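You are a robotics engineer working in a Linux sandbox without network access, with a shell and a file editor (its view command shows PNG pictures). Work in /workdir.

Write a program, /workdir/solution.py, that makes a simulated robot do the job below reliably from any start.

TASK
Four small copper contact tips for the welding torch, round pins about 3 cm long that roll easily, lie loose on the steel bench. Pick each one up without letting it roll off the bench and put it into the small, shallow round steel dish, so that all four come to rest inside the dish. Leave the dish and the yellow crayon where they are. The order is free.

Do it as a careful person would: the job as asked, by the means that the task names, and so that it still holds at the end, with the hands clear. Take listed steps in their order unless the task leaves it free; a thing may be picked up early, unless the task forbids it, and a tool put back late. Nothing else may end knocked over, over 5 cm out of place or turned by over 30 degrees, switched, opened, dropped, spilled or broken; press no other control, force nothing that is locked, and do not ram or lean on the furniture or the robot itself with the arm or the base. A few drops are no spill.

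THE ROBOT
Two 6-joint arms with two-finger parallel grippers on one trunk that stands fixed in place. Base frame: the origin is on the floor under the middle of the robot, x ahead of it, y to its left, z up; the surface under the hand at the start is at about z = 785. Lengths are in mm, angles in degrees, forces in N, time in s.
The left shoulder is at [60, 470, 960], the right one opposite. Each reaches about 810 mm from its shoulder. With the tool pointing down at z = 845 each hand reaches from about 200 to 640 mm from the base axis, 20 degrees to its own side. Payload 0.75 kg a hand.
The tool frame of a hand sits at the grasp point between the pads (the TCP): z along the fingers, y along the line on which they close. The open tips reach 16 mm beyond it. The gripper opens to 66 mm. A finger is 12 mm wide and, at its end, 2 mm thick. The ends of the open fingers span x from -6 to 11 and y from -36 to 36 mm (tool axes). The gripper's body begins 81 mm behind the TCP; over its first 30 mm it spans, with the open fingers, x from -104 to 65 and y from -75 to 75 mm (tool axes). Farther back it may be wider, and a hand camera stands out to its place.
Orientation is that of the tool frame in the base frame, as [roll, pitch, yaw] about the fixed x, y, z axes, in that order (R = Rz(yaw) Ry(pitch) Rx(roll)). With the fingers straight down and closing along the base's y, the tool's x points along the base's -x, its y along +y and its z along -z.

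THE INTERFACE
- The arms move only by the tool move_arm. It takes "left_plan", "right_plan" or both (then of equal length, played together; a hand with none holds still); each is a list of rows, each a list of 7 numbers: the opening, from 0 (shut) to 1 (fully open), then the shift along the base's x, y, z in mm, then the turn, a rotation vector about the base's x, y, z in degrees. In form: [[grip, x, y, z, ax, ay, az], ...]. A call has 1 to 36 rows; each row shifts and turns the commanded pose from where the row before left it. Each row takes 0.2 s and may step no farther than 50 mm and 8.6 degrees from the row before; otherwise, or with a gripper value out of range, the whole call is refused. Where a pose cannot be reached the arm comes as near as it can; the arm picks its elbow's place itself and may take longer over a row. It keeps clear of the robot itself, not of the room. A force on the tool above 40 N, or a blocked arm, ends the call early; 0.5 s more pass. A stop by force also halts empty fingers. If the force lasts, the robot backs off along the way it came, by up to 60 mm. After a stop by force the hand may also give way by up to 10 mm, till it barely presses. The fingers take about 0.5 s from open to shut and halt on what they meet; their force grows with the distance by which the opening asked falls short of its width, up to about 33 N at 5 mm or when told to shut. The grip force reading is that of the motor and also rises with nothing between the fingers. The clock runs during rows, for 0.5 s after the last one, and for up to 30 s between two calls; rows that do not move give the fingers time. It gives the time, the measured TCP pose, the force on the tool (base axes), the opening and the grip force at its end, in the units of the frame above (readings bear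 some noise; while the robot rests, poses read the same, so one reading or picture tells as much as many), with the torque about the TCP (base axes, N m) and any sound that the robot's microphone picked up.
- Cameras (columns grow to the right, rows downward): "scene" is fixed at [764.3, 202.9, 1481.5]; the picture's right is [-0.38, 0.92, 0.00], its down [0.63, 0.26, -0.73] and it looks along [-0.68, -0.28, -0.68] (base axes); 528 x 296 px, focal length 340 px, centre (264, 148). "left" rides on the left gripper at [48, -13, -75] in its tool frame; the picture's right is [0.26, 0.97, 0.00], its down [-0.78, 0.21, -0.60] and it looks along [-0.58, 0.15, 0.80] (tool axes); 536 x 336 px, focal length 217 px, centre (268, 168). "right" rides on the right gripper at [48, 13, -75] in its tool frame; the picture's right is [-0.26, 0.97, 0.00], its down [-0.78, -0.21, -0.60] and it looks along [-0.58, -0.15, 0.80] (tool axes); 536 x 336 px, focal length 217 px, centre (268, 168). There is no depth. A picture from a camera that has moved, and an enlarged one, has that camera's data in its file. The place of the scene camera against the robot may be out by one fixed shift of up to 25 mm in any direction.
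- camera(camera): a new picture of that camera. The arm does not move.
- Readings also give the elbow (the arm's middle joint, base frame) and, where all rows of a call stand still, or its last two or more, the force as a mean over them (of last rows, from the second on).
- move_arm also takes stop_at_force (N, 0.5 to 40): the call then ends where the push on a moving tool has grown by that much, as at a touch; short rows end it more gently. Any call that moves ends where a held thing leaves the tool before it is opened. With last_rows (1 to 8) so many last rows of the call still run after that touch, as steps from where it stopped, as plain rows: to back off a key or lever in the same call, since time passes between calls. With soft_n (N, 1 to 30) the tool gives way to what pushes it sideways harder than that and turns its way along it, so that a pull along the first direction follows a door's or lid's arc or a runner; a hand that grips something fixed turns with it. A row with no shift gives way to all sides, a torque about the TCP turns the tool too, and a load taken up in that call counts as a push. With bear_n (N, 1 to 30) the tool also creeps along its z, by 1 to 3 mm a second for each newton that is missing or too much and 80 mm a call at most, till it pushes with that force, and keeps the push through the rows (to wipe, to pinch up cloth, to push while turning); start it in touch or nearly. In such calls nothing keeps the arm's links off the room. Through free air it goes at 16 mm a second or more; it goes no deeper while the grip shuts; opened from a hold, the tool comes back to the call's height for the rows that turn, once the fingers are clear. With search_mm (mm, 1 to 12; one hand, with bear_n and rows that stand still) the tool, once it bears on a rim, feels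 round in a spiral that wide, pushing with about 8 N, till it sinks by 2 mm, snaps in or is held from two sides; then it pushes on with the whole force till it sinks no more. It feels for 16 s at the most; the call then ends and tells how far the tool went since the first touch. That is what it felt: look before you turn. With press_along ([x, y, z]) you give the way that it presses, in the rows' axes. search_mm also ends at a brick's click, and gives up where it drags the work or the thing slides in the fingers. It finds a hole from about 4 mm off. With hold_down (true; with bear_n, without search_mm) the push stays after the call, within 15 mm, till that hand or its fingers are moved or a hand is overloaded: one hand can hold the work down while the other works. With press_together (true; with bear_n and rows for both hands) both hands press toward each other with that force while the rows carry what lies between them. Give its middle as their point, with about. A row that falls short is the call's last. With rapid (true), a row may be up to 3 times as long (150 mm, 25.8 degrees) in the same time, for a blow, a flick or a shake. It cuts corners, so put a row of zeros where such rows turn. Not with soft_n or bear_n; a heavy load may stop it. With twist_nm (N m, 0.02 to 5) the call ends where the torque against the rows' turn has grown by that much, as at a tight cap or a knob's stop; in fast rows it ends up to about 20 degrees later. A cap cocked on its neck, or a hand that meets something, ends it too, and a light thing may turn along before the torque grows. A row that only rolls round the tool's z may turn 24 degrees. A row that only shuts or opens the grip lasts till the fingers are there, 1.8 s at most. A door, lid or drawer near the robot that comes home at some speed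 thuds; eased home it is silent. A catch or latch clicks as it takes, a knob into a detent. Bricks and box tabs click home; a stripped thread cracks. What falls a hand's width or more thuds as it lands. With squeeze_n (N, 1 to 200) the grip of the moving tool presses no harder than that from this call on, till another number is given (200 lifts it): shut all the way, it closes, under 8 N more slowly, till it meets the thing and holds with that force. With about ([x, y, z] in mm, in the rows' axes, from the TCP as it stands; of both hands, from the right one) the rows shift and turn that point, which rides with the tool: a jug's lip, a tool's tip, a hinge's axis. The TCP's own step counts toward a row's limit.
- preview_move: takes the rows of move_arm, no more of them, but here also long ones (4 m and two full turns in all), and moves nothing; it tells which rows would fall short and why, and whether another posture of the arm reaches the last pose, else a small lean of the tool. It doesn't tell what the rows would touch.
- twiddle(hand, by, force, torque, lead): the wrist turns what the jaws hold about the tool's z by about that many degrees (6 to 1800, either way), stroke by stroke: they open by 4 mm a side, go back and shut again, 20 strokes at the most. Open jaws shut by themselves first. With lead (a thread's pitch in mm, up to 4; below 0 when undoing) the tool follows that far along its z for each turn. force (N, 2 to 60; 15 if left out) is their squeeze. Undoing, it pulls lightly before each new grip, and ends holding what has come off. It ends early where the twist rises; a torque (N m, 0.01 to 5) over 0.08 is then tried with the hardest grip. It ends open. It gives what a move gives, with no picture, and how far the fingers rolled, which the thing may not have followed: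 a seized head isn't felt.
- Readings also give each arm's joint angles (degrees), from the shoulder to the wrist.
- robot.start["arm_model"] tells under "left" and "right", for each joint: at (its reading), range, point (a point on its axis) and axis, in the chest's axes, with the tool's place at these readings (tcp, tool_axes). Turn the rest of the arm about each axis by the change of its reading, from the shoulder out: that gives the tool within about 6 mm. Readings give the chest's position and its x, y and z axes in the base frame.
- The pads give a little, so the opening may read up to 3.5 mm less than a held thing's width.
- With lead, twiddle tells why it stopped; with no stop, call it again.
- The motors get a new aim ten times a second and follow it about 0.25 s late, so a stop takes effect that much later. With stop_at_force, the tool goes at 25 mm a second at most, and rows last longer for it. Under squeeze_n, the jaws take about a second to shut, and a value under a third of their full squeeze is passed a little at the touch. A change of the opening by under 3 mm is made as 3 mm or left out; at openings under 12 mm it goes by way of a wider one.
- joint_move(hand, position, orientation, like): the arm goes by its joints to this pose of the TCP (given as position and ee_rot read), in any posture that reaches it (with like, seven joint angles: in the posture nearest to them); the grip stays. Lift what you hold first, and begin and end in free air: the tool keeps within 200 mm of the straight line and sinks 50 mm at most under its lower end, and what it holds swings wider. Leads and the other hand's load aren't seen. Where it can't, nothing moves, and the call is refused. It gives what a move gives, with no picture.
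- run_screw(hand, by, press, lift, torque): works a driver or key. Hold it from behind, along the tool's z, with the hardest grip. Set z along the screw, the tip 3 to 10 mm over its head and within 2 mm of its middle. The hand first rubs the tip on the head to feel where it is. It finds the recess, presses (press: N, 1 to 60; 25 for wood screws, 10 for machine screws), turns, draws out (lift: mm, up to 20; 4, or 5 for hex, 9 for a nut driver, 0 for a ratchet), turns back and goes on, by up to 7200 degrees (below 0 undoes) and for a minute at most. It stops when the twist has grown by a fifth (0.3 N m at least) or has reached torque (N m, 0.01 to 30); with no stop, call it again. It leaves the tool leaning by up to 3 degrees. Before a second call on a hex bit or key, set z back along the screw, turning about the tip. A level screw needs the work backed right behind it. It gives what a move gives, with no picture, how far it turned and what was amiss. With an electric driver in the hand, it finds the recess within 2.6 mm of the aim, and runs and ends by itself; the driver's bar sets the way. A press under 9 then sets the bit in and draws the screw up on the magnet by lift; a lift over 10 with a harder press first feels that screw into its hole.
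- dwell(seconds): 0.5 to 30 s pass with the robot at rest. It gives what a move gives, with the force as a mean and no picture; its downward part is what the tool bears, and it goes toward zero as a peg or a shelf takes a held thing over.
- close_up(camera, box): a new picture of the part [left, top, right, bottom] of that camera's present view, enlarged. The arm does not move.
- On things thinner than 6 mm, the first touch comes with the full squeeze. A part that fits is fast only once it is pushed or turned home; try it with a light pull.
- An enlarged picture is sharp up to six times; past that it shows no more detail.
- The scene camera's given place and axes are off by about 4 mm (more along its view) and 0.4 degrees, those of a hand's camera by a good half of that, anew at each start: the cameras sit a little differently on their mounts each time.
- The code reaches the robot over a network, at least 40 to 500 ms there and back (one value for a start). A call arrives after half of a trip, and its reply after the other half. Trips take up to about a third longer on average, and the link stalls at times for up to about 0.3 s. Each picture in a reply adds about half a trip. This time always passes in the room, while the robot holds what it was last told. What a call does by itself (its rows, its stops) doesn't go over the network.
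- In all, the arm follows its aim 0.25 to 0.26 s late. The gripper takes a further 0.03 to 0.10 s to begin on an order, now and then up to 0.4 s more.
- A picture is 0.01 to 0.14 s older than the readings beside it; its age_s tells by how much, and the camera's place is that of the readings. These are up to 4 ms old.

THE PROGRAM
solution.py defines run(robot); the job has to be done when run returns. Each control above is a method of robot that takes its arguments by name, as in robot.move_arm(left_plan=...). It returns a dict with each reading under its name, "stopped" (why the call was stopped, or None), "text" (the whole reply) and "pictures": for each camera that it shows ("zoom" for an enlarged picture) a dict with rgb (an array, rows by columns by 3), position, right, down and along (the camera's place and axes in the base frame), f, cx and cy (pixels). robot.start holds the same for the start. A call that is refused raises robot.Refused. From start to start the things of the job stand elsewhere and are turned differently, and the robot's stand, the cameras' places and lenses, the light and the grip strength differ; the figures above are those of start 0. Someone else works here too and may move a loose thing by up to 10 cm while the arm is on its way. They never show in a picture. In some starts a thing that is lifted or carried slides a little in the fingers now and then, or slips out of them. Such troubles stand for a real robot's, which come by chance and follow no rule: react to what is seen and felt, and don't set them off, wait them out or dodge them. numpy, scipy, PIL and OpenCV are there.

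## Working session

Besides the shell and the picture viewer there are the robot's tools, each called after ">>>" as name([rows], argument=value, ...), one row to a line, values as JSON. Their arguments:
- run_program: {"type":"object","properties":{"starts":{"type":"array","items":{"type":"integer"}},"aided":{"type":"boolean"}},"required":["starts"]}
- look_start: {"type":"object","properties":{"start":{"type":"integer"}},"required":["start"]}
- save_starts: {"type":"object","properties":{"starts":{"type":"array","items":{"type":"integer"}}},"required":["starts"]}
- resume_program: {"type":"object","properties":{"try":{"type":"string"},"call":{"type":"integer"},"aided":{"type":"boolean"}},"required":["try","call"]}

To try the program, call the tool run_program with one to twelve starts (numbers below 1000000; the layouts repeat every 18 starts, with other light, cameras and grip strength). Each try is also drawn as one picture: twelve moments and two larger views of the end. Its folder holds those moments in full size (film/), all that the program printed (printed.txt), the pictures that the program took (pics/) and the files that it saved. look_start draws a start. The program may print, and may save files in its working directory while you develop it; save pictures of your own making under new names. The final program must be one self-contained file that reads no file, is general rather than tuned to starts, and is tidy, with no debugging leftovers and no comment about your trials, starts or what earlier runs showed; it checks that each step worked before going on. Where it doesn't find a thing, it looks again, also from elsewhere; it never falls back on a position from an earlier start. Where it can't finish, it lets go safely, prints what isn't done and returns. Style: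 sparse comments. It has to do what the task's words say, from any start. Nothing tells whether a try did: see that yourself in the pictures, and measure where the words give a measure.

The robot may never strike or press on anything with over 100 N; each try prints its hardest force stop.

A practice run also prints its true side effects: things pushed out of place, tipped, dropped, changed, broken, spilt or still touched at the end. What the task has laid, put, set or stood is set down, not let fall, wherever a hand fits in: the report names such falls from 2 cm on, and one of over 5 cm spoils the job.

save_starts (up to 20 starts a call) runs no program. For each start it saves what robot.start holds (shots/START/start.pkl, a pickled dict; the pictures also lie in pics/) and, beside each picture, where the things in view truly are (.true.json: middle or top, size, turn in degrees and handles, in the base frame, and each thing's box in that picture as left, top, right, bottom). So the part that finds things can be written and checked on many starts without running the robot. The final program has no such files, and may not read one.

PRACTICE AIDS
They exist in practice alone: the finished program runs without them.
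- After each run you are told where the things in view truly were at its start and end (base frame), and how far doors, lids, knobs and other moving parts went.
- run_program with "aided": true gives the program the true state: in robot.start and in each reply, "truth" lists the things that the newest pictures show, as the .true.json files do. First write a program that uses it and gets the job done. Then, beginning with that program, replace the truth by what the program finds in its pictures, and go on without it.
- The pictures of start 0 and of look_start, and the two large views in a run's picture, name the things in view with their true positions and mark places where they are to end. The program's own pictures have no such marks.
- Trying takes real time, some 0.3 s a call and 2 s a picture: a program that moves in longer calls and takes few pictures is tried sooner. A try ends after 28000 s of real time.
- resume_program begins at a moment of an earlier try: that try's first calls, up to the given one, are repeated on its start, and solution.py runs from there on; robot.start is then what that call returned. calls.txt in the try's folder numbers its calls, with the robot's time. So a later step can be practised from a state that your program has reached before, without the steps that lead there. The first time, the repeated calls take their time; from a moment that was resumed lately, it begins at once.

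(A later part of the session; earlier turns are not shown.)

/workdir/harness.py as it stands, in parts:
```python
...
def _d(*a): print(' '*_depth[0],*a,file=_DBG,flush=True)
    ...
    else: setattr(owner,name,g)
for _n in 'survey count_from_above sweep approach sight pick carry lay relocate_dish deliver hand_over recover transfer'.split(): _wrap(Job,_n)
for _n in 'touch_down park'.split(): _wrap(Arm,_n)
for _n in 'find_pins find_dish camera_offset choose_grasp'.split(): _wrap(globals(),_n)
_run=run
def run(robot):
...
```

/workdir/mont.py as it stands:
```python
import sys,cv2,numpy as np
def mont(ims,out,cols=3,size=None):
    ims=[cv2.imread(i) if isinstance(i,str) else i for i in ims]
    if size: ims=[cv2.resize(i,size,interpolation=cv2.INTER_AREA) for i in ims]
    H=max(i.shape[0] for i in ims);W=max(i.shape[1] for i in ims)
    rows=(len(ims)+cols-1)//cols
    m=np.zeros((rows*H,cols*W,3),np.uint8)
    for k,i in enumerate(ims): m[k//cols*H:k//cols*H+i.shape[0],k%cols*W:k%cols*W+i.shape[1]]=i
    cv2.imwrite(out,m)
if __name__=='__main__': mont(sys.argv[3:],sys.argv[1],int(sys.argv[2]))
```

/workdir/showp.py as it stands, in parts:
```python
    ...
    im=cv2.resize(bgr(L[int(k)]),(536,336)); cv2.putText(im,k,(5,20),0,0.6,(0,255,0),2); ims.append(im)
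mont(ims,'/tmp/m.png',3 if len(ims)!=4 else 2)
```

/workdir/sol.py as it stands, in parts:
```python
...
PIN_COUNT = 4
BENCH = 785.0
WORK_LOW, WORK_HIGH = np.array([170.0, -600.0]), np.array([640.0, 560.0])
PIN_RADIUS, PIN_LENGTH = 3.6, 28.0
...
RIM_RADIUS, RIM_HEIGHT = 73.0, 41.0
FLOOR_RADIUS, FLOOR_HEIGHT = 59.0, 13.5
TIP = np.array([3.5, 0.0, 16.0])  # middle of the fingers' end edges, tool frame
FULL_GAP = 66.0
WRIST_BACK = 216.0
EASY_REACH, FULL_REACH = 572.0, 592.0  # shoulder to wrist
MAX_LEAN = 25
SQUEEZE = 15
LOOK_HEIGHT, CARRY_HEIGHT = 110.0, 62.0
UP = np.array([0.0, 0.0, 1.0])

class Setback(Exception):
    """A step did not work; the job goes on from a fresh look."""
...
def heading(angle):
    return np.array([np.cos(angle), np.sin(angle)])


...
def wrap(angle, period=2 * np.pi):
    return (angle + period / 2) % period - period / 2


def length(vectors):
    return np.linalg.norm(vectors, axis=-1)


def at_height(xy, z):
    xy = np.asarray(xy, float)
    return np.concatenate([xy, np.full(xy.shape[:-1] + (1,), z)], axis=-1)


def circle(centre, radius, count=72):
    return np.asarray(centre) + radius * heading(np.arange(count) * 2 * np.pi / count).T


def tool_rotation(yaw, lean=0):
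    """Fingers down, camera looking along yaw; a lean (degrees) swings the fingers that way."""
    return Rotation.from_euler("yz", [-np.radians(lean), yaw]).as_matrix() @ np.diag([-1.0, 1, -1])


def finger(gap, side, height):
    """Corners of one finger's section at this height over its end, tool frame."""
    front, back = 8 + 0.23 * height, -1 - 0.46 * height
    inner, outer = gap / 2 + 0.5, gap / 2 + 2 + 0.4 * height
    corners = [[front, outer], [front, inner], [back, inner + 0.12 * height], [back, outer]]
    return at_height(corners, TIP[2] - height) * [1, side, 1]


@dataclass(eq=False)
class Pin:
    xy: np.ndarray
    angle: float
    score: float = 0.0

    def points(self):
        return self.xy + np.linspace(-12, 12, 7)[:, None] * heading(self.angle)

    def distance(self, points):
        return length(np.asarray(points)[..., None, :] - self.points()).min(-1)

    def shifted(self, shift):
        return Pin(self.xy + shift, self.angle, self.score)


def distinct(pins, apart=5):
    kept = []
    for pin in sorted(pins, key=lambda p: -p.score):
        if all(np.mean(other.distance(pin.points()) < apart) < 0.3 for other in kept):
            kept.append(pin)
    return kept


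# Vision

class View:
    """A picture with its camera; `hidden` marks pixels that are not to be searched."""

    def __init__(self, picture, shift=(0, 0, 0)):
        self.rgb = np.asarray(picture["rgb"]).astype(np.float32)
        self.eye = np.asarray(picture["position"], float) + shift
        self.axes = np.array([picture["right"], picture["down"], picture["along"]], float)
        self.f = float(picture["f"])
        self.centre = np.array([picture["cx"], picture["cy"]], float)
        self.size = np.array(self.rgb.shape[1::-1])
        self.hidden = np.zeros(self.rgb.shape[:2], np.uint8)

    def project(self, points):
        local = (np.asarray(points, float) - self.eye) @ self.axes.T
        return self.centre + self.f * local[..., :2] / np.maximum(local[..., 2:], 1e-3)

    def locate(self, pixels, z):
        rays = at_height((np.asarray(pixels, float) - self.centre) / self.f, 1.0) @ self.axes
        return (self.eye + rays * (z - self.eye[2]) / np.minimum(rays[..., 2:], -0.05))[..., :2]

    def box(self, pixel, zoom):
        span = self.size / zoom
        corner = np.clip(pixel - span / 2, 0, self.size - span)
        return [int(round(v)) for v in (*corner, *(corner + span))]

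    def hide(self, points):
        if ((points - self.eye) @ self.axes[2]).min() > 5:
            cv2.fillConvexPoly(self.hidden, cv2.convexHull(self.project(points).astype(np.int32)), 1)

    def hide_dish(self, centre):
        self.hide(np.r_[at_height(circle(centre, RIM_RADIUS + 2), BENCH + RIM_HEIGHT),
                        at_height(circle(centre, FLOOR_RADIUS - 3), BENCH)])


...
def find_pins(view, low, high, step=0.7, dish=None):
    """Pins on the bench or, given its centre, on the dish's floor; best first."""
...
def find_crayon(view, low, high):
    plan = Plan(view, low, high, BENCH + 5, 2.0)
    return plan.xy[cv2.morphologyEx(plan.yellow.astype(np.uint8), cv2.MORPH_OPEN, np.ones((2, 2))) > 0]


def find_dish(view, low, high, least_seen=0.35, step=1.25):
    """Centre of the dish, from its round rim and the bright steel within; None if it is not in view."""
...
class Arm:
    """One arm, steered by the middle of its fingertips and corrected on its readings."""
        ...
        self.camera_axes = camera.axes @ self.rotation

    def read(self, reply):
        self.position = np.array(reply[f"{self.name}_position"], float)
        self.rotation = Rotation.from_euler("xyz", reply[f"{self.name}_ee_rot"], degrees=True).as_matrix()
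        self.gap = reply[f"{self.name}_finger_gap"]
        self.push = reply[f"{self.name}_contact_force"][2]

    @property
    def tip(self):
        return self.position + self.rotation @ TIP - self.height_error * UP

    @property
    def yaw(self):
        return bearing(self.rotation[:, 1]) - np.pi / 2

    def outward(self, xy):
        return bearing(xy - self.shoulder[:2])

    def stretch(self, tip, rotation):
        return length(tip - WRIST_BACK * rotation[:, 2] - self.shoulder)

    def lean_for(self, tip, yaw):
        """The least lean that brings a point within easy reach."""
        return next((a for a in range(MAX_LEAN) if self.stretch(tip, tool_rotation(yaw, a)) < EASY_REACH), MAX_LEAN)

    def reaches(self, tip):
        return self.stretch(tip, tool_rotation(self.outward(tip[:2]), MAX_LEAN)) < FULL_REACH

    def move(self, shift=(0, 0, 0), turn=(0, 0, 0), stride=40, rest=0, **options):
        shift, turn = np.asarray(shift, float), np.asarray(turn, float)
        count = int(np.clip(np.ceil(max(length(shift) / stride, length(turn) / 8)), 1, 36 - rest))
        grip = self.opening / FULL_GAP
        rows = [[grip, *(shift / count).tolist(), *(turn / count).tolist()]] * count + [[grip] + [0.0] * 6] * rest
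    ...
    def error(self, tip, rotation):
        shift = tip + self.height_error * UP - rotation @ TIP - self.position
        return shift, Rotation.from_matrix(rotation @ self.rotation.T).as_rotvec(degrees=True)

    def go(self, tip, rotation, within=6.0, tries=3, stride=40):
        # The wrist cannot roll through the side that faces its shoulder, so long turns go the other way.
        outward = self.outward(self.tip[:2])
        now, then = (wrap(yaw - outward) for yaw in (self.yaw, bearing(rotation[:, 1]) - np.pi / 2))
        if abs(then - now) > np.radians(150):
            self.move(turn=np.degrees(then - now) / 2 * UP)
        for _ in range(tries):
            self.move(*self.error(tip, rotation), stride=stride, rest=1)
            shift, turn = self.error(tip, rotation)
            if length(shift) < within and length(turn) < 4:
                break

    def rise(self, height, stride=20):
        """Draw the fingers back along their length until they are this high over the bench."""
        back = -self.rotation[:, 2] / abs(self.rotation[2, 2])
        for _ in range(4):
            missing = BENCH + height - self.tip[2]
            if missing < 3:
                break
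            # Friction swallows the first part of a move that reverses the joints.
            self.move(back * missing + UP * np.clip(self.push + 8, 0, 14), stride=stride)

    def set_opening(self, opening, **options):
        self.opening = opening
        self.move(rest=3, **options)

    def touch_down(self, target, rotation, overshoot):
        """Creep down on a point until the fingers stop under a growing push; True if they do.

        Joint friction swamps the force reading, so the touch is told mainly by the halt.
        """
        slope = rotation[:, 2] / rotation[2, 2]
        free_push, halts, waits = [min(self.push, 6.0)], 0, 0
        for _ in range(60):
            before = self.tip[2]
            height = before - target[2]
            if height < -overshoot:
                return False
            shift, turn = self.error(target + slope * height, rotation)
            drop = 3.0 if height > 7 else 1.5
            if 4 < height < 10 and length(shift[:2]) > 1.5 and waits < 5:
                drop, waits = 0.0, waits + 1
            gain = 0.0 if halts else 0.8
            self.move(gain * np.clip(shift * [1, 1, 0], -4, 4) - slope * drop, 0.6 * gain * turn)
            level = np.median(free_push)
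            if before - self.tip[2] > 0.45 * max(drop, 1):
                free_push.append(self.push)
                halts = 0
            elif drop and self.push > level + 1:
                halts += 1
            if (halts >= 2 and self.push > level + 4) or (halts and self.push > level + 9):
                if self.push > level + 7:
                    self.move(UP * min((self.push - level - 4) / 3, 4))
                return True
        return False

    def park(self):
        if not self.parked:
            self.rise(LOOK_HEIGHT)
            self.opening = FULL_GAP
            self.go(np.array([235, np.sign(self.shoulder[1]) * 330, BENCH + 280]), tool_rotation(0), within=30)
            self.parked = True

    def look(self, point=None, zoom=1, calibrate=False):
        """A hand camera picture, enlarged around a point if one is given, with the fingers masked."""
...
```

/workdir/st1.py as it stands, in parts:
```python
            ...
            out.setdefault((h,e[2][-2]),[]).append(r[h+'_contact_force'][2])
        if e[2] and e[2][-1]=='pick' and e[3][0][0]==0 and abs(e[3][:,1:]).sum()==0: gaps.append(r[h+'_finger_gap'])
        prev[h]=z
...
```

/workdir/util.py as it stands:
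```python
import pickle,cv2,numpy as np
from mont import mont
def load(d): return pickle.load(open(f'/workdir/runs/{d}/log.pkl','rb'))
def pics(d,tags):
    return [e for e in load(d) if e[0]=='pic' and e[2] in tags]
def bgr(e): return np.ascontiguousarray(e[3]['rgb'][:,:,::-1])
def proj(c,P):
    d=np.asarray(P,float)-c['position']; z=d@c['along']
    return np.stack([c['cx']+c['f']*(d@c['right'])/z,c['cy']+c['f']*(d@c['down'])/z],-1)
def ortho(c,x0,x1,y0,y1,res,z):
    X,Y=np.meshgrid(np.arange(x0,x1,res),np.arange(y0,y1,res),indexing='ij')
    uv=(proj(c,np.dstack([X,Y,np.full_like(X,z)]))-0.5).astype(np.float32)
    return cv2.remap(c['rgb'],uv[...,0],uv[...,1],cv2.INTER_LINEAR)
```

```bash
cd /workdir && cp sol.py sol_v1.py && python3 - <<'E'
s=open('sol.py').read()
def rep(a,b,n=1):
    global s
    assert s.count(a)==n,(a,s.count(a))
    s=s.replace(a,b)
rep('''FULL_GAP = 66.0
WRIST_BACK = 216.0
EASY_REACH, FULL_REACH = 572.0, 592.0  # shoulder to wrist
MAX_LEAN = 25
SQUEEZE = 15
LOOK_HEIGHT, CARRY_HEIGHT = 110.0, 62.0
''','''HOUSING = np.r_[np.mgrid[-104:65:7j, -75:75:7j, -81:-80].reshape(3, -1).T,  # gripper's body and camera
                np.mgrid[66:67, -35:35:5j, -60:-59].reshape(3, -1).T]
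FULL_GAP = 66.0
WRIST_BACK = 216.0
EASY_REACH, FULL_REACH = 555.0, 590.0  # shoulder to wrist
MAX_LEAN = 25
SQUEEZE = 15
SINKING_PUSH, BLOCKED_PUSH = 4.5, 13.0  # upward force as read: from friction alone, and against something
LOOK_HEIGHT, CARRY_HEIGHT = 110.0, 62.0
MAX_TRIES = 5
''')
rep('''    def hide_dish(self, centre):
        self.hide(np.r_[at_height(circle(centre, RIM_RADIUS + 2), BENCH + RIM_HEIGHT),
                        at_height(circle(centre, FLOOR_RADIUS - 3), BENCH)])
''','''    def hide_dish(self, centre, doubt=0):
        self.hide(np.r_[at_height(circle(centre, RIM_RADIUS + 2 - doubt), BENCH + RIM_HEIGHT),
                        at_height(circle(centre, FLOOR_RADIUS - 3 - doubt), BENCH)])
''')
rep('''    @property
    def yaw(self):''','''    @property
    def height(self):
        return self.tip[2] - BENCH

    @property
    def yaw(self):''')
rep('''    def reaches(self, tip):
        return self.stretch(tip, tool_rotation(self.outward(tip[:2]), MAX_LEAN)) < FULL_REACH
''','''    def reaches(self, tip):
        return self.stretch(tip, tool_rotation(self.outward(tip[:2]), MAX_LEAN)) < EASY_REACH + 15

    def hull(self):
        points = np.r_[finger(self.gap, -1, 0), finger(self.gap, 1, 0), HOUSING, HOUSING - 60 * UP]
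        return self.position + points @ self.rotation.T
''')
rep('''    def go(self, tip, rotation, within=6.0, tries=3, stride=40):
''','''    def go(self, tip, rotation, within=6.0, tries=3, stride=40):
        """Move to a pose; False if the fingers come down on something on the way."""
''')
rep('''            shift, turn = self.error(tip, rotation)
            if length(shift) < within and length(turn) < 4:
                break

''','''            shift, turn = self.error(tip, rotation)
            if self.push > BLOCKED_PUSH or (length(shift) < within and length(turn) < 4):
                break
        return self.push <= BLOCKED_PUSH

''')
rep("missing = BENCH + height - self.tip[2]","missing = height - self.height")
rep('''        free_push, halts, waits = [min(self.push, 6.0)], 0, 0
''','''        free_push, halts, waits = [SINKING_PUSH], 0, 0
''')
rep('''            gain = 0.0 if halts else 0.8
            self.move(gain * np.clip(shift * [1, 1, 0], -4, 4) - slope * drop, 0.6 * gain * turn)
            level = np.median(free_push)
''','''            level = max(np.median(free_push), SINKING_PUSH - 1)
            slack = max(level - 5 - self.push, 0)  # left in the joints from rising
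            gain = 0.0 if halts else 0.8
            self.move(gain * np.clip(shift * [1, 1, 0], -4, 4) - slope * drop - slack * UP, 0.6 * gain * turn)
''')
a=s.index('@dataclass\nclass Grasp'); 
s=s[:a]+'''@dataclass
class Grasp:
    turn: float  # of the tool from the pin's axis: across the pin, or end to end
    lean: float
    width: float
    opening: float

    def rotation(self, pin):
        return tool_rotation(pin.angle + self.turn, self.lean)

    def point(self, pin, height=0):
        """Where the fingertips are to be, at the grip or this high on their way to it."""
        along = self.rotation(pin)[:, 2]
        return at_height(pin.xy, BENCH + 4.5 * abs(np.sin(np.radians(self.lean)))) + along / along[2] * height

    def clearance(self, pin, dishes, clutter):
        """Room left between the hand and the dish, by any estimate of it, or low things on the bench."""
        def placed(points):
            return self.point(pin) + (points - TIP) @ self.rotation(pin).T

        def fingers(heights):
            corners = np.array([finger(self.opening, side, h) for h in heights for side in (-1, 1)])
            return placed(np.linspace(corners, np.roll(corners, 1, axis=1), 4).reshape(-1, 3))

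        points = np.r_[fingers(range(0, 70, 5)), placed(HOUSING) - 5 * UP]
        height = points[:, 2] - BENCH
        wall = np.interp(height, [0, FLOOR_HEIGHT, RIM_HEIGHT], [FLOOR_RADIUS, FLOOR_RADIUS + 3, RIM_RADIUS + 2])
        beside, above = length(points[:, None, :2] - dishes).min(1) - wall, height - RIM_HEIGHT - 2
        room = np.where(above > 0, np.hypot(np.maximum(beside, 0), above), beside).min()
        if len(clutter):
            room = min(room, length(fingers((0, 8))[:, None, :2] - clutter).min() - 1)
        return room


def choose_grasp(arm, pin, dishes, clutter, failed):
    """The plainest grasp that is in reach, keeps the hand clear and is unlike the rotations that failed."""
    ranked = []
    for quarter, lean, slack in itertools.product(range(4), (0, 8, -8, 14, -14, 20, -20, 26), (17, 10)):
        width = PIN_LENGTH if quarter % 2 else 2 * PIN_RADIUS
        grasp = Grasp(quarter * np.pi / 2, lean, width, width + slack)
        rotation = grasp.rotation(pin)
        twist = abs(np.degrees(wrap(pin.angle + grasp.turn - arm.outward(pin.xy) / 2)))
        stretch = arm.stretch(grasp.point(pin), rotation)
        if twist < 135 and stretch < FULL_REACH:
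            room = grasp.clearance(pin, dishes, clutter)
            alike = sum(np.exp(-(Rotation.from_matrix(rotation @ r.T).magnitude() / 0.35) ** 2) for r in failed)
            cost = (twist / 60 + abs(lean) / 4 + 8 * (quarter % 2) + (17 - slack) / 3 + 4 * alike
                    + max(stretch - EASY_REACH, 0) / 5 + 3 * max(7 - room, 0))
            ranked.append((cost, room, grasp))
    if not ranked:
        raise Setback("a tip is out of reach")
    _, room, grasp = min(ranked, key=lambda entry: entry[0])
    if room < -8:
        raise Setback("no room for the fingers beside a tip")
    return grasp, room


# The job

class Job:
    def __init__(self, robot):
        self.robot = robot
        self.arms = [Arm(robot, name) for name in ("left", "right")]
        self.scene_shift = np.zeros(2)
        self.dish = None
        self.loose = []
        self.contents = []  # pins in the dish, from its centre
        self.crayon = np.zeros((0, 2))
        self.failures = []  # place of the pin, rotation of the hand

    def scene(self, box=None):
        if box is None:
            picture = self.robot.camera(camera="scene")["pictures"]["scene"]
        else:
            picture = self.robot.close_up(camera="scene", box=box)["pictures"]["zoom"]
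        view = View(picture, at_height(self.scene_shift, 0))
        for arm in self.arms:
            view.hide(arm.hull())
        return view

    def correct_scene(self, error):
        """Shift what the scene camera tells by the error found on reaching a pin."""
        self.scene_shift, self.dish, self.crayon = self.scene_shift + error, self.dish + error, self.crayon + error
        self.loose = [pin.shifted(error) for pin in self.loose]
        self.failures = [(xy + error, rotation) for xy, rotation in self.failures]

    def engage(self, arm):
        for other in self.arms:
            if other is not arm:
                other.park()

    def failed_at(self, pin):
        return [rotation for xy, rotation in self.failures if length(pin.xy - xy) < 20]

    def note_loose(self, pins):
        tries = MAX_TRIES if len(self.contents) < PIN_COUNT else 1
        self.loose = [pin for pin in distinct(pins) if len(self.failed_at(pin)) < tries]

    def note_contents(self, view):
        pins = find_pins(view, self.dish - 75, self.dish + 75, 0.6, self.dish)
        self.contents = [pin.shifted(-self.dish) for pin in pins]

    def note_dish(self, view, near, radius):
        found = find_dish(view, near - radius, near + radius)
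        if found is not None:
            self.dish = found
        return found is not None

    def survey(self):
        """Find the dish, what lies in it and what is still on the bench, with the arms out of the way."""
        self.engage(None)
        whole = self.scene()
        dish = find_dish(whole, WORK_LOW, WORK_HIGH, least_seen=0.6)
        if dish is not None:
            near = self.scene(whole.box(whole.project(at_height(dish, BENCH + 25)), 3.5))
            finer = find_dish(near, dish - 20, dish + 20, least_seen=0.6)
            self.dish = dish if finer is None else finer
            self.note_contents(near)
        elif self.dish is None:
            self.sweep()
            self.engage(None)
            if self.dish is None:
                raise Setback("the dish is nowhere to be seen")
        pins, crayon, span = [], [np.zeros((0, 2))], whole.size / 3
        for pixel in itertools.product(*(np.linspace(s / 2, 2.5 * s, 4) for s in span)):
            inner = whole.locate(pixel + span * np.mgrid[-1:2, -1:2].reshape(2, -1).T / 3, BENCH)
            if ((inner > WORK_LOW) & (inner < WORK_HIGH)).all(1).any():
                view = self.scene(whole.box(np.array(pixel), 3))
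                view.hide_dish(self.dish)
                pins += find_pins(view, WORK_LOW, WORK_HIGH)
                crayon.append(find_crayon(view, WORK_LOW, WORK_HIGH))
        self.note_loose(pins)
        self.crayon = np.concatenate(crayon)

    def hover(self, arm, xy, height, yaw):
        point = at_height(xy, BENCH + height)
        arm.rise(LOOK_HEIGHT)
        arm.opening = FULL_GAP
        arm.go(point, tool_rotation(yaw, arm.lean_for(point, yaw)), within=15)

    def pins_near(self, view, near, radius, dish_seen):
        """Pins on the bench in a hand camera's view, nearest first, given where that camera saw the dish."""
        if dish_seen is not None:
            view.hide_dish(dish_seen)
        elif self.dish is not None:
            view.hide_dish(self.dish, doubt=25)
        low, high = np.maximum(near - radius, WORK_LOW), np.minimum(near + radius, WORK_HIGH)
        return sorted(find_pins(view, low, high), key=lambda pin: length(pin.xy - near))

    def count_from_above(self):
        """Look into the dish with a hand camera, from a few sides, and keep the fullest count."""
        arm = min(self.arms, key=lambda a: length(a.shoulder[:2] - self.dish))
        self.engage(arm)
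        best = self.contents
        for turn, back in ((0, 0), (1.0, 30), (-1.0, 30)):
            yaw = arm.outward(self.dish) + turn
            self.hover(arm, self.dish - back * heading(yaw), 150, yaw)
            if self.note_dish(arm.look(), self.dish, 100):
                self.note_contents(arm.look(at_height(self.dish, BENCH + FLOOR_HEIGHT), 2))
                best = max(best, self.contents, key=len)
            if len(best) >= PIN_COUNT:
                break
        self.contents = best

    def sweep(self):
        """Search the bench with the hand cameras until a loose tip and the dish are known."""
        route = [(x, 100) for x in (250, 335, 420, 505)] + [(x, 360) for x in (520, 430, 340, 250)]
        for arm, (x, y) in itertools.product(self.arms, route):
            spot = np.array([x, y * np.sign(arm.shoulder[1])])
            self.engage(arm)
            self.hover(arm, spot, 210, 0)
            dish = find_dish(arm.look(), spot - 200, spot + 200)
            if self.dish is None:
                self.dish = dish
            views = [arm.look(at_height(spot + [10, across], BENCH), 2) for across in (-90, 90)]
            self.note_loose([pin for view in views for pin in self.pins_near(view, spot, 200, dish)])
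            if self.loose and self.dish is not None:
                return

    def serves_dish(self, arm):
        return arm.reaches(at_height(self.dish - 15 * heading(arm.outward(self.dish)), BENCH + CARRY_HEIGHT))

    def choose_arm(self, pin):
        def cost(arm):
            to_pin, to_dish = (length(xy - arm.shoulder[:2]) for xy in (pin.xy, self.dish))
            return to_pin + 3 * max(to_pin - EASY_REACH, 0) + max(to_dish - 600, 0) + 300 * (not self.serves_dish(arm))
        return min(self.arms, key=cost)

    def approach(self, arm, guess):
        """Find the pin afresh from above; returns it and the points of low things around it, from its middle."""
        middle = arm.outward(guess.xy) / 2
        yaw = middle + wrap(guess.angle + len(self.failed_at(guess)) * np.pi / 3 - middle, np.pi)
        for height, zoom in ((LOOK_HEIGHT, 2), (220, 1.6)):
            self.hover(arm, guess.xy + 0.1 * height * heading(yaw), height, yaw)
            whole = arm.look(calibrate=True)
            dish = find_dish(whole, guess.xy - 170, guess.xy + 170)
            pins = self.pins_near(arm.look(at_height(guess.xy, BENCH), zoom), guess.xy, 130, dish)
            if pins:
                break
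        else:
            raise Setback("a tip is no longer where it was seen")
        pin = pins[0]
        others = distinct(pins[1:] + [other.shifted(scene_error(pin, guess)) for other in self.loose])
        clutter = [other.points() for other in others if length(other.xy - pin.xy) > 7.5]
        return pin, np.concatenate([find_crayon(whole, pin.xy - 80, pin.xy + 80)] + clutter) - pin.xy

    def sight(self, arm, pin, tolerance, zoom):
        view = arm.look(at_height(pin.xy, BENCH) * 0.7 + arm.tip * 0.3, zoom)
        pins = find_pins(view, pin.xy - tolerance - 25, pin.xy + tolerance + 25, 0.5)
        pins = [p for p in pins if length(p.xy - pin.xy) < tolerance and abs(wrap(p.angle - pin.angle, np.pi)) < 0.5]
        if not pins:
            raise Setback("a tip is not seen under the fingers")
        found = min(pins, key=lambda p: length(p.xy - pin.xy))
        return Pin(found.xy, pin.angle + wrap(found.angle - pin.angle, np.pi), found.score)

    def descend(self, arm, grasp, pin, height):
        arm.opening = grasp.opening
        if not arm.go(grasp.point(pin, height), grasp.rotation(pin), within=4 + height / 10, stride=5 + height / 3):
            raise Setback("the fingers met something on the way down")

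    def line_up(self, arm, guess):
        """Bring the fingers over the pin, just above the height of the dish's rim, in a grasp that has room."""
        pin, clutter = self.approach(arm, guess)
        dishes = [self.dish + scene_error(pin, guess)]
        for _ in range(3):
            grasp, room = choose_grasp(arm, pin, dishes, pin.xy + clutter, self.failed_at(guess))
            arm.rise(80)
            self.descend(arm, grasp, pin, 80)
            self.descend(arm, grasp, pin, 52)
            dish_seen = find_dish(arm.look(calibrate=True), pin.xy - 150, pin.xy + 150)
            pin = self.sight(arm, pin, 28, 2)
            self.note_dish(self.scene(), self.dish, 120)
            dishes = [self.dish + scene_error(pin, guess)] + ([] if dish_seen is None else [dish_seen])
            if grasp.clearance(pin, dishes, pin.xy + clutter) > min(room, 7) - 4:
                return pin, grasp
        raise Setback("no room for the fingers beside a tip")

    def pick(self, arm, guess):
        arm.height_error = np.clip(arm.height_error, -1.5, 1.5)
        pin, grasp = self.line_up(arm, guess)
        self.descend(arm, grasp, pin, 15)
        pin = self.sight(arm, pin, 14, 2.5)
        for allowed in (2.2, 2.2, 2.8, 3.5):
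            touched = arm.touch_down(grasp.point(pin), grasp.rotation(pin), overshoot=12)
            excess = arm.tip[2] - grasp.point(pin)[2]
            if not touched or excess > 9:
                raise Setback("the fingers did not come down on the bench")
            arm.height_error += excess
            pin = self.sight(arm, pin, 12, 3)
            along, across = abs(heading(arm.yaw + np.array([0, np.pi / 2])).T @ (pin.xy - arm.tip[:2]))
            if along < allowed and across < (grasp.opening - grasp.width) / 2 - 1.5:
                break
            # A high touch may have been on the pin itself.
            arm.height_error = min(arm.height_error, 2.5)
            arm.rise(14, stride=10)
        else:
            raise Setback("the fingers would not centre on a tip")
        arm.set_opening(0, squeeze_n=SQUEEZE)
        if not grasp.width - 3.5 < arm.gap < grasp.width + 2.5:
            raise Setback("the fingers missed a tip")
        arm.held_width = grasp.width
        self.correct_scene(scene_error(pin, guess))
        return pin

    def free_spot(self, arm):
        """A place on the dish's floor, from its centre, that is well away from the other tips."""
        yaw = arm.outward(self.dish)

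        def merit(spot):
            footprint = np.r_[Pin(spot, yaw).points(), Pin(spot, yaw + np.pi / 2).points()]
            room = min([pin.distance(footprint).min() for pin in self.contents] + [14])
            point = at_height(self.dish + spot, BENCH + CARRY_HEIGHT)
            lean = arm.lean_for(point, yaw)
            overreach = max(arm.stretch(point, tool_rotation(yaw, lean)) - EASY_REACH, 0)
            near_wall = max(length(spot - 0.5 * lean * heading(yaw)) - 27, 0)
            return 2 * room - 0.3 * abs(length(spot) - 22) - 0.3 * lean - overreach - 3 * near_wall

        return max((spot for radius in (5, 14, 22, 27) for spot in circle((0, 0), radius, 16)), key=merit)

    def carry(self, arm, xy):
        # Unless the hand has just been rising, it sags as it sets off.
        height = np.clip(arm.height + 5, CARRY_HEIGHT, 100)
        arm.rise(height, stride=15)
        yaw, point = arm.outward(xy), at_height(xy, BENCH + height)
        rotation = tool_rotation(yaw, arm.lean_for(point, yaw))
        arm.go(point, rotation, within=28, stride=30)
        return rotation

    def lay(self, arm, xy, level, rotation):
        """Lower the held pin on to a surface and let go; False, and still holding, if none is felt there."""
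        target = at_height(xy, BENCH + level)
        arm.go(target + rotation[:, 2] / rotation[2, 2] * 18, rotation, within=7, tries=2, stride=15)
        if not arm.touch_down(target, rotation, overshoot=7) or arm.height > level + 14:
            return False
        opening, arm.held_width = arm.held_width + 9, 0.0
        arm.set_opening(opening)
        arm.rise(LOOK_HEIGHT)
        return True

    def relocate_dish(self, arm):
        if self.note_dish(arm.look(), self.dish, 110) or self.note_dish(self.scene(), self.dish, 120):
            return
        arm.rise(170)
        if not self.note_dish(arm.look(), self.dish, 150) and not self.note_dish(self.scene(), self.dish, 150):
            raise Setback("the dish is no longer where it was seen")

    def deliver(self, arm):
        for _ in range(5):
            if not self.serves_dish(arm):
                return self.hand_over(arm)
            spot = self.free_spot(arm)
            rotation = self.carry(arm, self.dish + spot)
            self.relocate_dish(arm)
            laid = Pin(spot, arm.yaw + np.pi / 2 * (arm.held_width == PIN_LENGTH))
            over_spot = length(arm.tip[:2] - self.dish - spot) < 30 and arm.height < 130
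            if over_spot and self.lay(arm, self.dish + spot, FLOOR_HEIGHT, rotation):
                return self.contents.append(laid)
        raise Setback("the dish's floor could not be felt")

    def hand_over(self, arm):
        """Lay the held pin on a clear part of the bench that the other arm reaches too."""
        def cost(xy):
            room = min([length(xy - self.dish) - RIM_RADIUS] + [pin.distance(xy) for pin in self.loose]
                       + list(length(self.crayon - xy)))
            return max(length(xy - a.shoulder[:2]) for a in self.arms) + 10 * max(60 - room, 0)

        xy = min(np.mgrid[330.0:470:10, -200:201:10].reshape(2, -1).T, key=cost)
        if not self.lay(arm, xy, 0, self.carry(arm, xy)):
            raise Setback("the bench could not be felt")
        self.loose.append(Pin(xy, arm.yaw))

    def recover(self, arm, home):
        """After a setback, put back what is held and get the fingers clear."""
        for _ in range(3):
            try:
                if arm.held_width and self.lay(arm, home, 0, self.carry(arm, home)):
                    return
                if not arm.held_width:
                    if arm.opening == 0 and arm.height < 10:
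                        arm.set_opening(arm.gap + 12)
                    return arm.rise(LOOK_HEIGHT)
            except (Setback, self.robot.Refused) as setback:
                print(f"Setback: {setback}")

    def transfer(self, guess):
        arm = self.choose_arm(guess)
        home = guess.xy
        try:
            self.engage(arm)
            home = self.pick(arm, guess).xy
            self.deliver(arm)
            return True
        except (Setback, self.robot.Refused) as setback:
            print(f"Setback: {setback}")
            if not isinstance(setback, Dropped):
                self.failures.append((home, arm.rotation))
            self.recover(arm, home)
            return False

    def work(self):
        """Look, move what is found and look again, until nothing is left; returns the count in the dish."""
        for _ in range(30):
            try:
                self.survey()
                if not self.loose and len(self.contents) < PIN_COUNT:
                    self.count_from_above()
                    if len(self.contents) < PIN_COUNT:
                        self.sweep()
                if not self.loose:
                    self.engage(None)
                    break
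                while self.loose:
                    self.loose.sort(key=lambda pin: (len(self.failed_at(pin)), self.choose_arm(pin).parked))
                    if not self.transfer(self.loose.pop(0)):
                        break
            except (Setback, self.robot.Refused) as setback:
                print(f"Setback: {setback}")
        return len(self.contents)


def run(robot):
    count = Job(robot).work()
    if count >= PIN_COUNT:
        print("All four contact tips are in the dish.")
    else:
        print(f"Not done: only {count} of {PIN_COUNT} contact tips are seen in the dish.")
'''
rep('''def distinct(pins, apart=5):''','''def scene_error(pin, guess):
    """How far a pin lies from where it was first seen, unless it has plainly been moved since."""
    return (pin.xy - guess.xy) * (length(pin.xy - guess.xy) < 45)


def distinct(pins, apart=5):''')
open('sol.py','w').write(s)
E
python3 -c "import sol; print(sol.HOUSING.shape, sol.HOUSING[[0,-1]])"; awk 'length>120' sol.py; python3 -m pyflakes sol.py 2>/dev/null
```

```text
(54, 3) [[-104.  -75.  -81.]
 [  66.   35.  -60.]]
```

```bash
cd /workdir && sed -i "s/approach sight pick carry/approach line_up sight pick carry/" harness.py && sed -i "s/^_run=run/_run=run\n#INJECT/" harness.py && cat > mk.sh <<'E'
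#!/bin/bash
# mk.sh [inject file]
cd /workdir
if [ -n "$1" ]; then (cat sol.py; sed "/^#INJECT/r $1" harness.py) > solution.py; else cat sol.py harness.py > solution.py; fi
python3 -c "import ast;ast.parse(open('solution.py').read())"
E
chmod +x mk.sh; cat > inj_e2e.py <<'E'
_forced=[(1,0,17),(1,20,10),(1,-20,10),(1,26,17)]
_cg=choose_grasp
def choose_grasp(arm,pin,dishes,clutter,failed):
    if not _forced: return _cg(arm,pin,dishes,clutter,failed)
    par,lean,slack=_forced.pop(0)
    w=PIN_LENGTH if par else 2*PIN_RADIUS
    gs=[Grasp(q*np.pi/2,lean,w,w+slack) for q in (par,par+2)]
    gs=[g for g in gs if arm.stretch(g.point(pin),g.rotation(pin))<FULL_REACH and g.clearance(pin,dishes,clutter)>3]
    gs=[g for g in gs if abs(wrap(pin.angle+g.turn-arm.outward(pin.xy)/2))<2.3]
    if not gs: return _cg(arm,pin,dishes,clutter,failed)
    g=min(gs,key=lambda g:abs(wrap(pin.angle+g.turn-arm.outward(pin.xy)/2)))
    _d('= choose FORCED',g)
    return g,0
E
cat > brief.sh <<'E'
#!/bin/bash
for d in "$@"; do echo "== $d"; grep -E "SURVEY|OFFSET|!|THUD|> (count|sweep|hand_over)|= (lay|choose)" /workdir/runs/$d/dbg.txt | sed -E 's/Grasp\(turn=([0-9.]{1,4})[0-9]*/G(\1/; s/width=//; s/opening=//; s/Pin//g; s/  +/ /g; s/([0-9]\.[0-9]{2})[0-9]+/\1/g; s/OFFSET //; s/herr/e/' | awk '/^ ?\[/{printf "%s;", $0; next} /choose/{printf "%s", $0; next} {print}' | cut -c1-330; done
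E
chmod +x brief.sh; ./mk.sh inj_e2e.py
```

```text
(no output)
```

>>> run_program(starts=[28,26])

```text
start 28: the program ran to its end; ended at 211 s after 217 calls; force stops 0; side effects: none; picture: runs/008_start28/film.png
truly, at the start (base frame, mm): contact tip middle [333.0, 167.0, 788.0], turned 166.0 degrees; tip dish middle [356.0, -16.0, 806.0], turned -162.0 degrees; contact tip middle [457.0, 152.0, 788.0], turned 10.0 degrees; contact tip middle [334.0, -149.0, 788.0], turned 110.0 degrees; contact tip middle [406.0, -201.0, 788.0], turned -13.0 degrees; yellow marking crayon middle [395.0, 290.0, 790.0], turned -90.0 degrees; channel offcut middle [610.0, 56.0, 810.0], turned -92.0 degrees; channel offcut middle [610.0, -21.0, 810.0], turned -90.0 degrees; butt joint plate middle [564.0, 290.0, 787.0], turned -90.0 degrees; fillet base plate middle [570.0, -150.0, 787.0], turned -90.0 degrees; angle bracket middle [587.0, -150.0, 804.0], turned -90.0 degrees; butt joint plate middle [616.0, 290.0, 787.0], turned -90.0 degrees
truly, at the end (base frame, mm): contact tip middle [334.0, -23.0, 802.0], turned -152.0 degrees; tip dish middle [356.0, -16.0, 806.0], turned -162.0 degrees; contact tip middle [355.0, 8.0, 802.0], turned 15.0 degrees; contact tip middle [378.0, -5.0, 802.0], turned 146.0 degrees; contact tip middle [367.0, -29.0, 802.0], turned -34.0 degrees; yellow marking crayon middle [395.0, 290.0, 790.0], turned -90.0 degrees
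truly, parts that move: near clamp arm turns from 0 (shut) to 85 (open) degrees: 1.3 at the start, 1.3 to 1.3 on the way, 1.3 at the end; near clamp handle turns from 0 (shut) to 60 (open) degrees: -0 at the start, -0 to -0 on the way, -0 at the end
All four contact tips are in the dish.

start 26: the program ran to its end; ended at 257 s after 251 calls; force stops 0; side effects: none; picture: runs/008_start26/film.png
truly, at the start (base frame, mm): contact tip middle [330.0, 213.0, 788.0], turned 13.0 degrees; tip dish middle [354.0, -7.0, 806.0], turned -4.0 degrees; contact tip middle [369.0, 189.0, 788.0], turned 103.0 degrees; contact tip middle [348.0, -167.0, 788.0], turned -48.0 degrees; contact tip middle [365.0, -282.0, 788.0], turned -100.0 degrees; yellow marking crayon middle [395.0, 290.0, 790.0], turned -90.0 degrees; angle bracket middle [587.0, -150.0, 804.0], turned -90.0 degrees; fillet base plate middle [570.0, -150.0, 787.0], turned -90.0 degrees; channel offcut middle [610.0, 56.0, 810.0], turned -92.0 degrees; channel offcut middle [610.0, -21.0, 810.0], turned -90.0 degrees; butt joint plate middle [564.0, 290.0, 787.0], turned -90.0 degrees; butt joint plate middle [616.0, 290.0, 787.0], turned -90.0 degrees; near frame rail middle [745.0, -108.0, 869.0], turned -90.0 degrees
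truly, at the end (base frame, mm): contact tip middle [347.0, 12.0, 802.0], turned 20.0 degrees; tip dish middle [354.0, -7.0, 806.0], turned -4.0 degrees; contact tip middle [330.0, -19.0, 802.0], turned 23.0 degrees; contact tip middle [385.0, 4.0, 802.0], turned 55.0 degrees; contact tip middle [369.0, -26.0, 802.0], turned -37.0 degrees; yellow marking crayon middle [395.0, 290.0, 790.0], turned -90.0 degrees
truly, parts that move: near clamp arm turns from 0 (shut) to 85 (open) degrees: 1.3 at the start, 1.3 to 1.3 on the way, 1.3 at the end
Setback: the fingers missed a tip
All four contact tips are in the dish.
```

```bash
cd /workdir && ./brief.sh 008_start28 008_start26; python3 - <<'E'
import sys; sys.path.insert(0,'/workdir')
from util import *
ims=[]
for d in ('008_start28','008_start26'):
    L=load(d); n=0
    for i,e in enumerate(L):
        if e[0]=='pic': last=e
        if e[0]=='move' and e[2][-1]=='pick' and e[3][0][0]==0 and abs(e[3][:,1:]).sum()==0:
            im=cv2.resize(bgr(last),(400,250)); cv2.putText(im,str(e[5][e[1]+'_finger_gap']),(5,20),0,0.6,(0,255,0),2); ims.append(im)
mont(ims,'/tmp/m.png',4)
E
```

```text
== 008_start28
 SURVEY [346.2 -6.2] loose [([447.1 163.8] 11 s0.83),([322.7 178. ] 167 s0.76),([ 397.8 -190.6] 349 s0.68),([ 325.5 -139.3] 109 s0.64)] in []
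 = choose FORCED G(4.71, lean=0, 28.0, 45.0) [-3.8 -0.3] h 53.6 e 0.0; [-2.6 1. ] h 16.1 e 0.0; [-0.1 -0.6] h -0.0 e 0.8; = lay True
 = choose FORCED G(1.57, lean=20, 28.0, 38.0) [15.1 5.7] h 52.4 e 0.8; [ 5.7 -0.1] h 15.4 e 0.8; [-1.8 -1.1] h 1.1 e 2.8; = lay True
 = choose FORCED G(1.57, lean=-20, 28.0, 38.0) [-21.6 0.5] h 56.2 e 0.0; [-7.4 -2.7] h 17.0 e 0.0; [-1.9 -2. ] h 1.3 e 1.8; = lay True
 = choose FORCED G(4.71, lean=26, 28.0, 45.0) [31.4 -8. ] h 50.9 e 1.5; [11.4 1.4] h 16.4 e 1.5; [ 2.2 -1.1] h 2.5 e 0.5; [0.5 0.7] h 2.4 e 0.7; = lay True
 SURVEY [361.2 -22.5] loose [] in [([-4. 23.5] 16 s0.92),([19.5 10.1] 146 s0.88),([-24.3 -8.2] 209 s0.87),([ 8.7 -13.5] 328 s0.81)]
== 008_start26
 SURVEY [332.5 -3.8] loose [([347.1 193.9] 104 s0.68),([307.3 218.2] 13 s0.68),([ 346.4 -280.7] 259 s0.67),([ 328.2 -164.7] 312 s0.62)] in []
 = choose FORCED G(4.71, lean=0, 28.0, 45.0) [-5.3 0.1] h 58.7 e 0.0; [-4.3 2.7] h 15.4 e 0.0; [1.3 1.2] h 0.1 e 0.7; = lay True
 = choose FORCED G(4.71, lean=20, 28.0, 38.0) [9.5 9.6] h 54.2 e 0.7; [6.4 2.5] h 16.8 e 0.7; [ 1.4 -0.1] h 1.2 e 0.7; ! pick Setback('the fingers missed a tip')
 SURVEY [313.8 13.8] loose [([330.8 212.2] 99 s0.69),([ 328. -263.5] 259 s0.67),([ 310. -147.6] 312 s0.61)] in [([-5.2 17.4] 25 s0.76)]
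 = choose FORCED G(4.71, lean=-20, 28.0, 38.0) [-20.2 0.1] h 54.7 e 0.7; [-8.2 1.8] h 18.6 e 0.7; [-0.6 1.7] h 1.8 e 0.8; = lay True
 = choose FORCED G(1.57, lean=26, 28.0, 45.0) [30.2 -2.6] h 54.0 e 0.0; [8.9 4.4] h 14.5 e 0.0; [-0.6 0.3] h 1.6 e 1.0; = lay True
 = choose_grasp [G(0.0, lean=0, 7.2, 24.2),32.35] [-1.5 -2.4] h 55.6 e 1.0; [-2.2 -0.5] h 14.6 e 1.0; [-0.4 -0.4] h -0.3 e -0.3; = lay True
 SURVEY [352.5 -10. ] loose [] in [([ 15.7 -18.5] 323 s0.85),([-23.5 -11.4] 23 s0.83),([31.9 11.5] 55 s0.82),([-6.8 19.6] 19 s0.76)]
```

View /tmp/m.png

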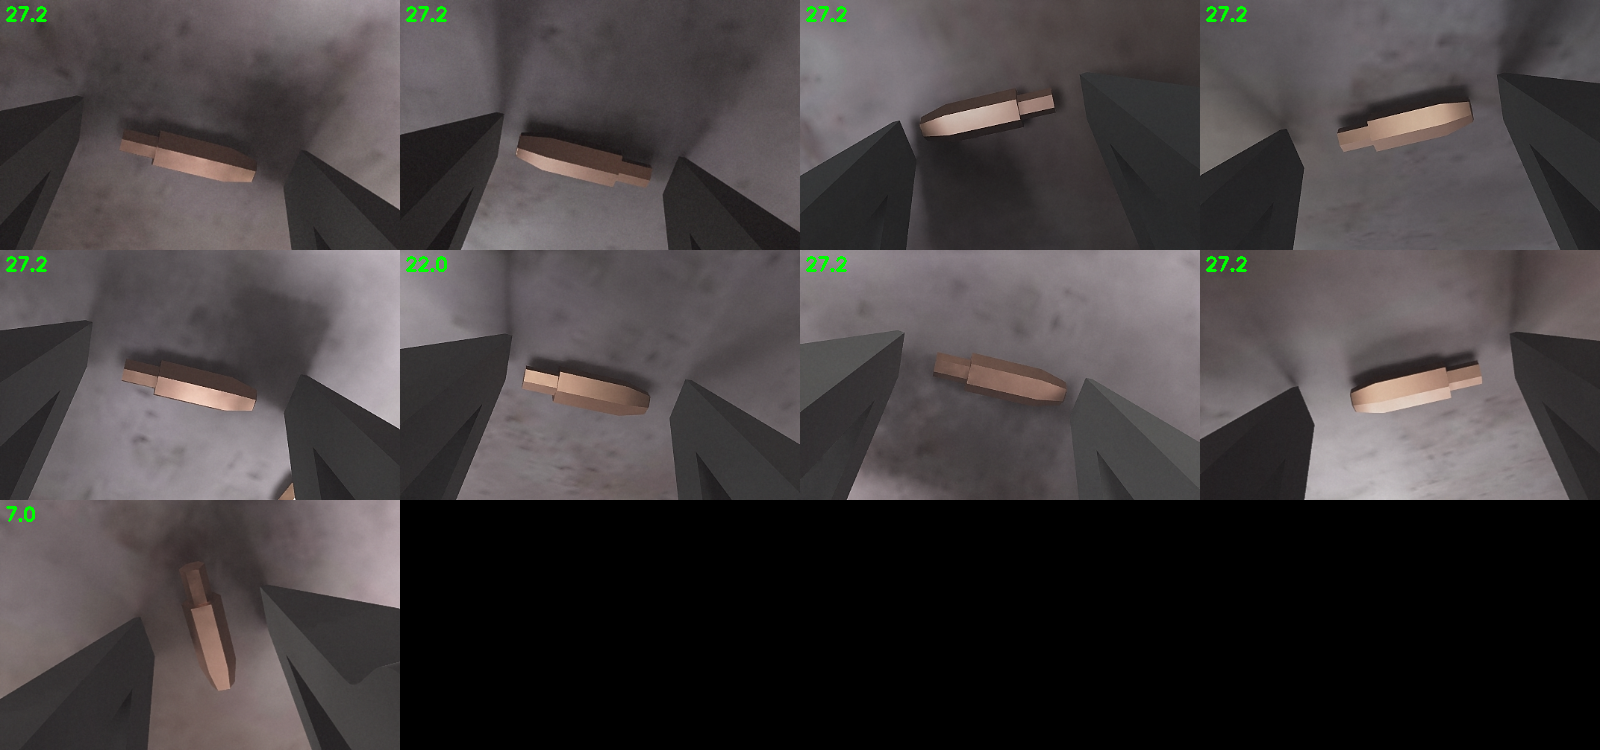

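```bash
cd /workdir && python3 - <<'E'
s=open('sol.py').read()
def rep(a,b,n=1):
    global s
    assert s.count(a)==n,(a,s.count(a))
    s=s.replace(a,b)
rep('''        along = self.rotation(pin)[:, 2]
        return at_height(pin.xy, BENCH + 4.5 * abs(np.sin(np.radians(self.lean)))) + along / along[2] * height
''','''        along = self.rotation(pin)[:, 2]
        level = BENCH + PIN_RADIUS + 4.5 * abs(np.sin(np.radians(self.lean)))
        return at_height(pin.xy, level) + along / along[2] * (height - PIN_RADIUS)
''')
rep('''            along, across = abs(heading(arm.yaw + np.array([0, np.pi / 2])).T @ (pin.xy - arm.tip[:2]))
''','''            along, across = abs((grasp.point(pin) - arm.tip)[:2] @ heading(arm.yaw + np.array([0, np.pi / 2])))
''')
rep('''        """Pins on the bench in a hand camera's view, nearest first, given where that camera saw the dish."""''',
'''        """Pins on the bench in a hand camera's view, given where that camera saw the dish."""''')
rep('''        low, high = np.maximum(near - radius, WORK_LOW), np.minimum(near + radius, WORK_HIGH)
        return sorted(find_pins(view, low, high), key=lambda pin: length(pin.xy - near))
''','''        return find_pins(view, np.maximum(near - radius, WORK_LOW), np.minimum(near + radius, WORK_HIGH))
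''')
rep('''        pin = pins[0]
        others = distinct(pins[1:] + [other''','''
        def mismatch(pin):
            shift = pin.xy - guess.xy
            agreeing = sum(length(seen.xy - other.xy - shift) < 15 for seen in pins for other in self.loose)
            return length(shift) + 30 * abs(wrap(pin.angle - guess.angle, np.pi)) - 30 * agreeing

        pin = min(pins, key=mismatch)
        others = distinct(pins + [other''')
open('sol.py','w').write(s)
E
cat > inj_drop.py <<'E'
_n=[0]
_carry=Job.carry
def carry(self,arm,xy):
    _n[0]+=1
    if _n[0] in (1,3,5) and arm.held_width:
        arm.rise(CARRY_HEIGHT,stride=15)
        frac={1:0.25,3:1.0,5:0.0}[_n[0]]
        d=xy-arm.tip[:2]
        if _n[0]==5: d=d*(length(d)-75)/length(d); frac=1
        arm.move(np.r_[d*frac,0],stride=30)
        self.robot.move_arm(**{arm.name+'_plan':[[0.6,0,0,0,0,0,0]]*3+[[0,0,0,0,0,0,0]]*4})
        _d('! INJECTED DROP')
    return _carry(self,arm,xy)
Job.carry=carry
_sd=Job.serves_dish
_ho=Job.hand_over
_blocked=[False]
def serves(self,arm): return _sd(self,arm) and not (_blocked[0] and arm.name=='right')
def hand_over(self,arm):
    return _ho(self,arm)
_dl=Job.deliver
def deliver(self,arm):
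    if _n[0]>=5 and arm.name=='right': _blocked[0]=True
    return _dl(self,arm)
Job.serves_dish=serves; Job.deliver=deliver
E
./mk.sh inj_drop.py
```

```text
(no output)
```

>>> run_program(starts=[25,30])

```text
start 25: the program ran to its end; ended at 454 s after 348 calls; force stops 0; side effects: none; picture: runs/009_start25/film.png
truly, at the start (base frame, mm): contact tip middle [354.0, 198.0, 788.0], turned -72.0 degrees; tip dish middle [339.0, 18.0, 806.0], turned -180.0 degrees; contact tip middle [399.0, 125.0, 788.0], turned -5.0 degrees; contact tip middle [354.0, -138.0, 788.0], turned 65.0 degrees; contact tip middle [428.0, -331.0, 788.0], turned -114.0 degrees; yellow marking crayon middle [395.0, 240.0, 790.0], turned -90.0 degrees; butt joint plate middle [564.0, 240.0, 787.0], turned -90.0 degrees; channel offcut middle [610.0, 6.0, 810.0], turned -92.0 degrees; butt joint plate middle [616.0, 240.0, 787.0], turned -90.0 degrees; channel offcut middle [610.0, -71.0, 810.0], turned -90.0 degrees; angle bracket middle [587.0, -200.0, 804.0], turned -90.0 degrees; fillet base plate middle [570.0, -200.0, 787.0], turned -90.0 degrees
truly, at the end (base frame, mm): contact tip middle [354.0, 38.0, 802.0], turned -55.0 degrees; tip dish middle [339.0, 18.0, 806.0], turned -180.0 degrees; contact tip middle [318.0, 27.0, 802.0], turned -150.0 degrees; contact tip middle [358.0, 6.0, 802.0], turned 57.0 degrees; contact tip middle [332.0, 8.0, 802.0], turned -119.0 degrees; yellow marking crayon middle [395.0, 240.0, 790.0], turned -90.0 degrees
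truly, parts that move: near clamp arm turns from 0 (shut) to 85 (open) degrees: 1.3 at the start, 1.3 to 1.3 on the way, 1.3 at the end; near clamp handle turns from 0 (shut) to 60 (open) degrees: -0 at the start, -0 to -0 on the way, -0 at the end
Setback: a tip slipped from the fingers
Setback: a tip slipped from the fingers
Setback: a tip slipped from the fingers
All four contact tips are in the dish.

start 30: the program ran to its end; ended at 419 s after 404 calls; force stops 0; side effects: none; picture: runs/009_start30/film.png
truly, at the start (base frame, mm): contact tip middle [388.0, 97.0, 788.0], turned -100.0 degrees; tip dish middle [316.0, -59.0, 806.0], turned -87.0 degrees; contact tip middle [399.0, 227.0, 788.0], turned 87.0 degrees; contact tip middle [477.0, -99.0, 788.0], turned 83.0 degrees; contact tip middle [416.0, -234.0, 788.0], turned 47.0 degrees; yellow marking crayon middle [395.0, 290.0, 790.0], turned -90.0 degrees; fillet base plate middle [570.0, -150.0, 787.0], turned -90.0 degrees; angle bracket middle [587.0, -150.0, 804.0], turned -90.0 degrees; channel offcut middle [610.0, 56.0, 810.0], turned -92.0 degrees; channel offcut middle [610.0, -21.0, 810.0], turned -90.0 degrees; butt joint plate middle [564.0, 290.0, 787.0], turned -90.0 degrees; butt joint plate middle [616.0, 290.0, 787.0], turned -90.0 degrees
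truly, at the end (base frame, mm): contact tip middle [391.0, -77.0, 802.0], turned -59.0 degrees; tip dish middle [405.0, -66.0, 806.0], turned -86.0 degrees; contact tip middle [428.0, -51.0, 802.0], turned -55.0 degrees; contact tip middle [477.0, -99.0, 788.0], turned 83.0 degrees; contact tip middle [399.0, -42.0, 802.0], turned 123.0 degrees; yellow marking crayon middle [395.0, 290.0, 790.0], turned -90.0 degrees
truly, parts that move: near clamp arm turns from 0 (shut) to 85 (open) degrees: 1.3 at the start, 1.3 to 1.3 on the way, 1.3 at the end; near clamp handle turns from 0 (shut) to 60 (open) degrees: -0 at the start, -0 to -0 on the way, -0 at the end
Setback: a tip slipped from the fingers
Setback: a tip slipped from the fingers
Setback: a tip is no longer where it was seen
Setback: a tip slipped from the fingers
Setback: a tip is no longer where it was seen
All four contact tips are in the dish.
```

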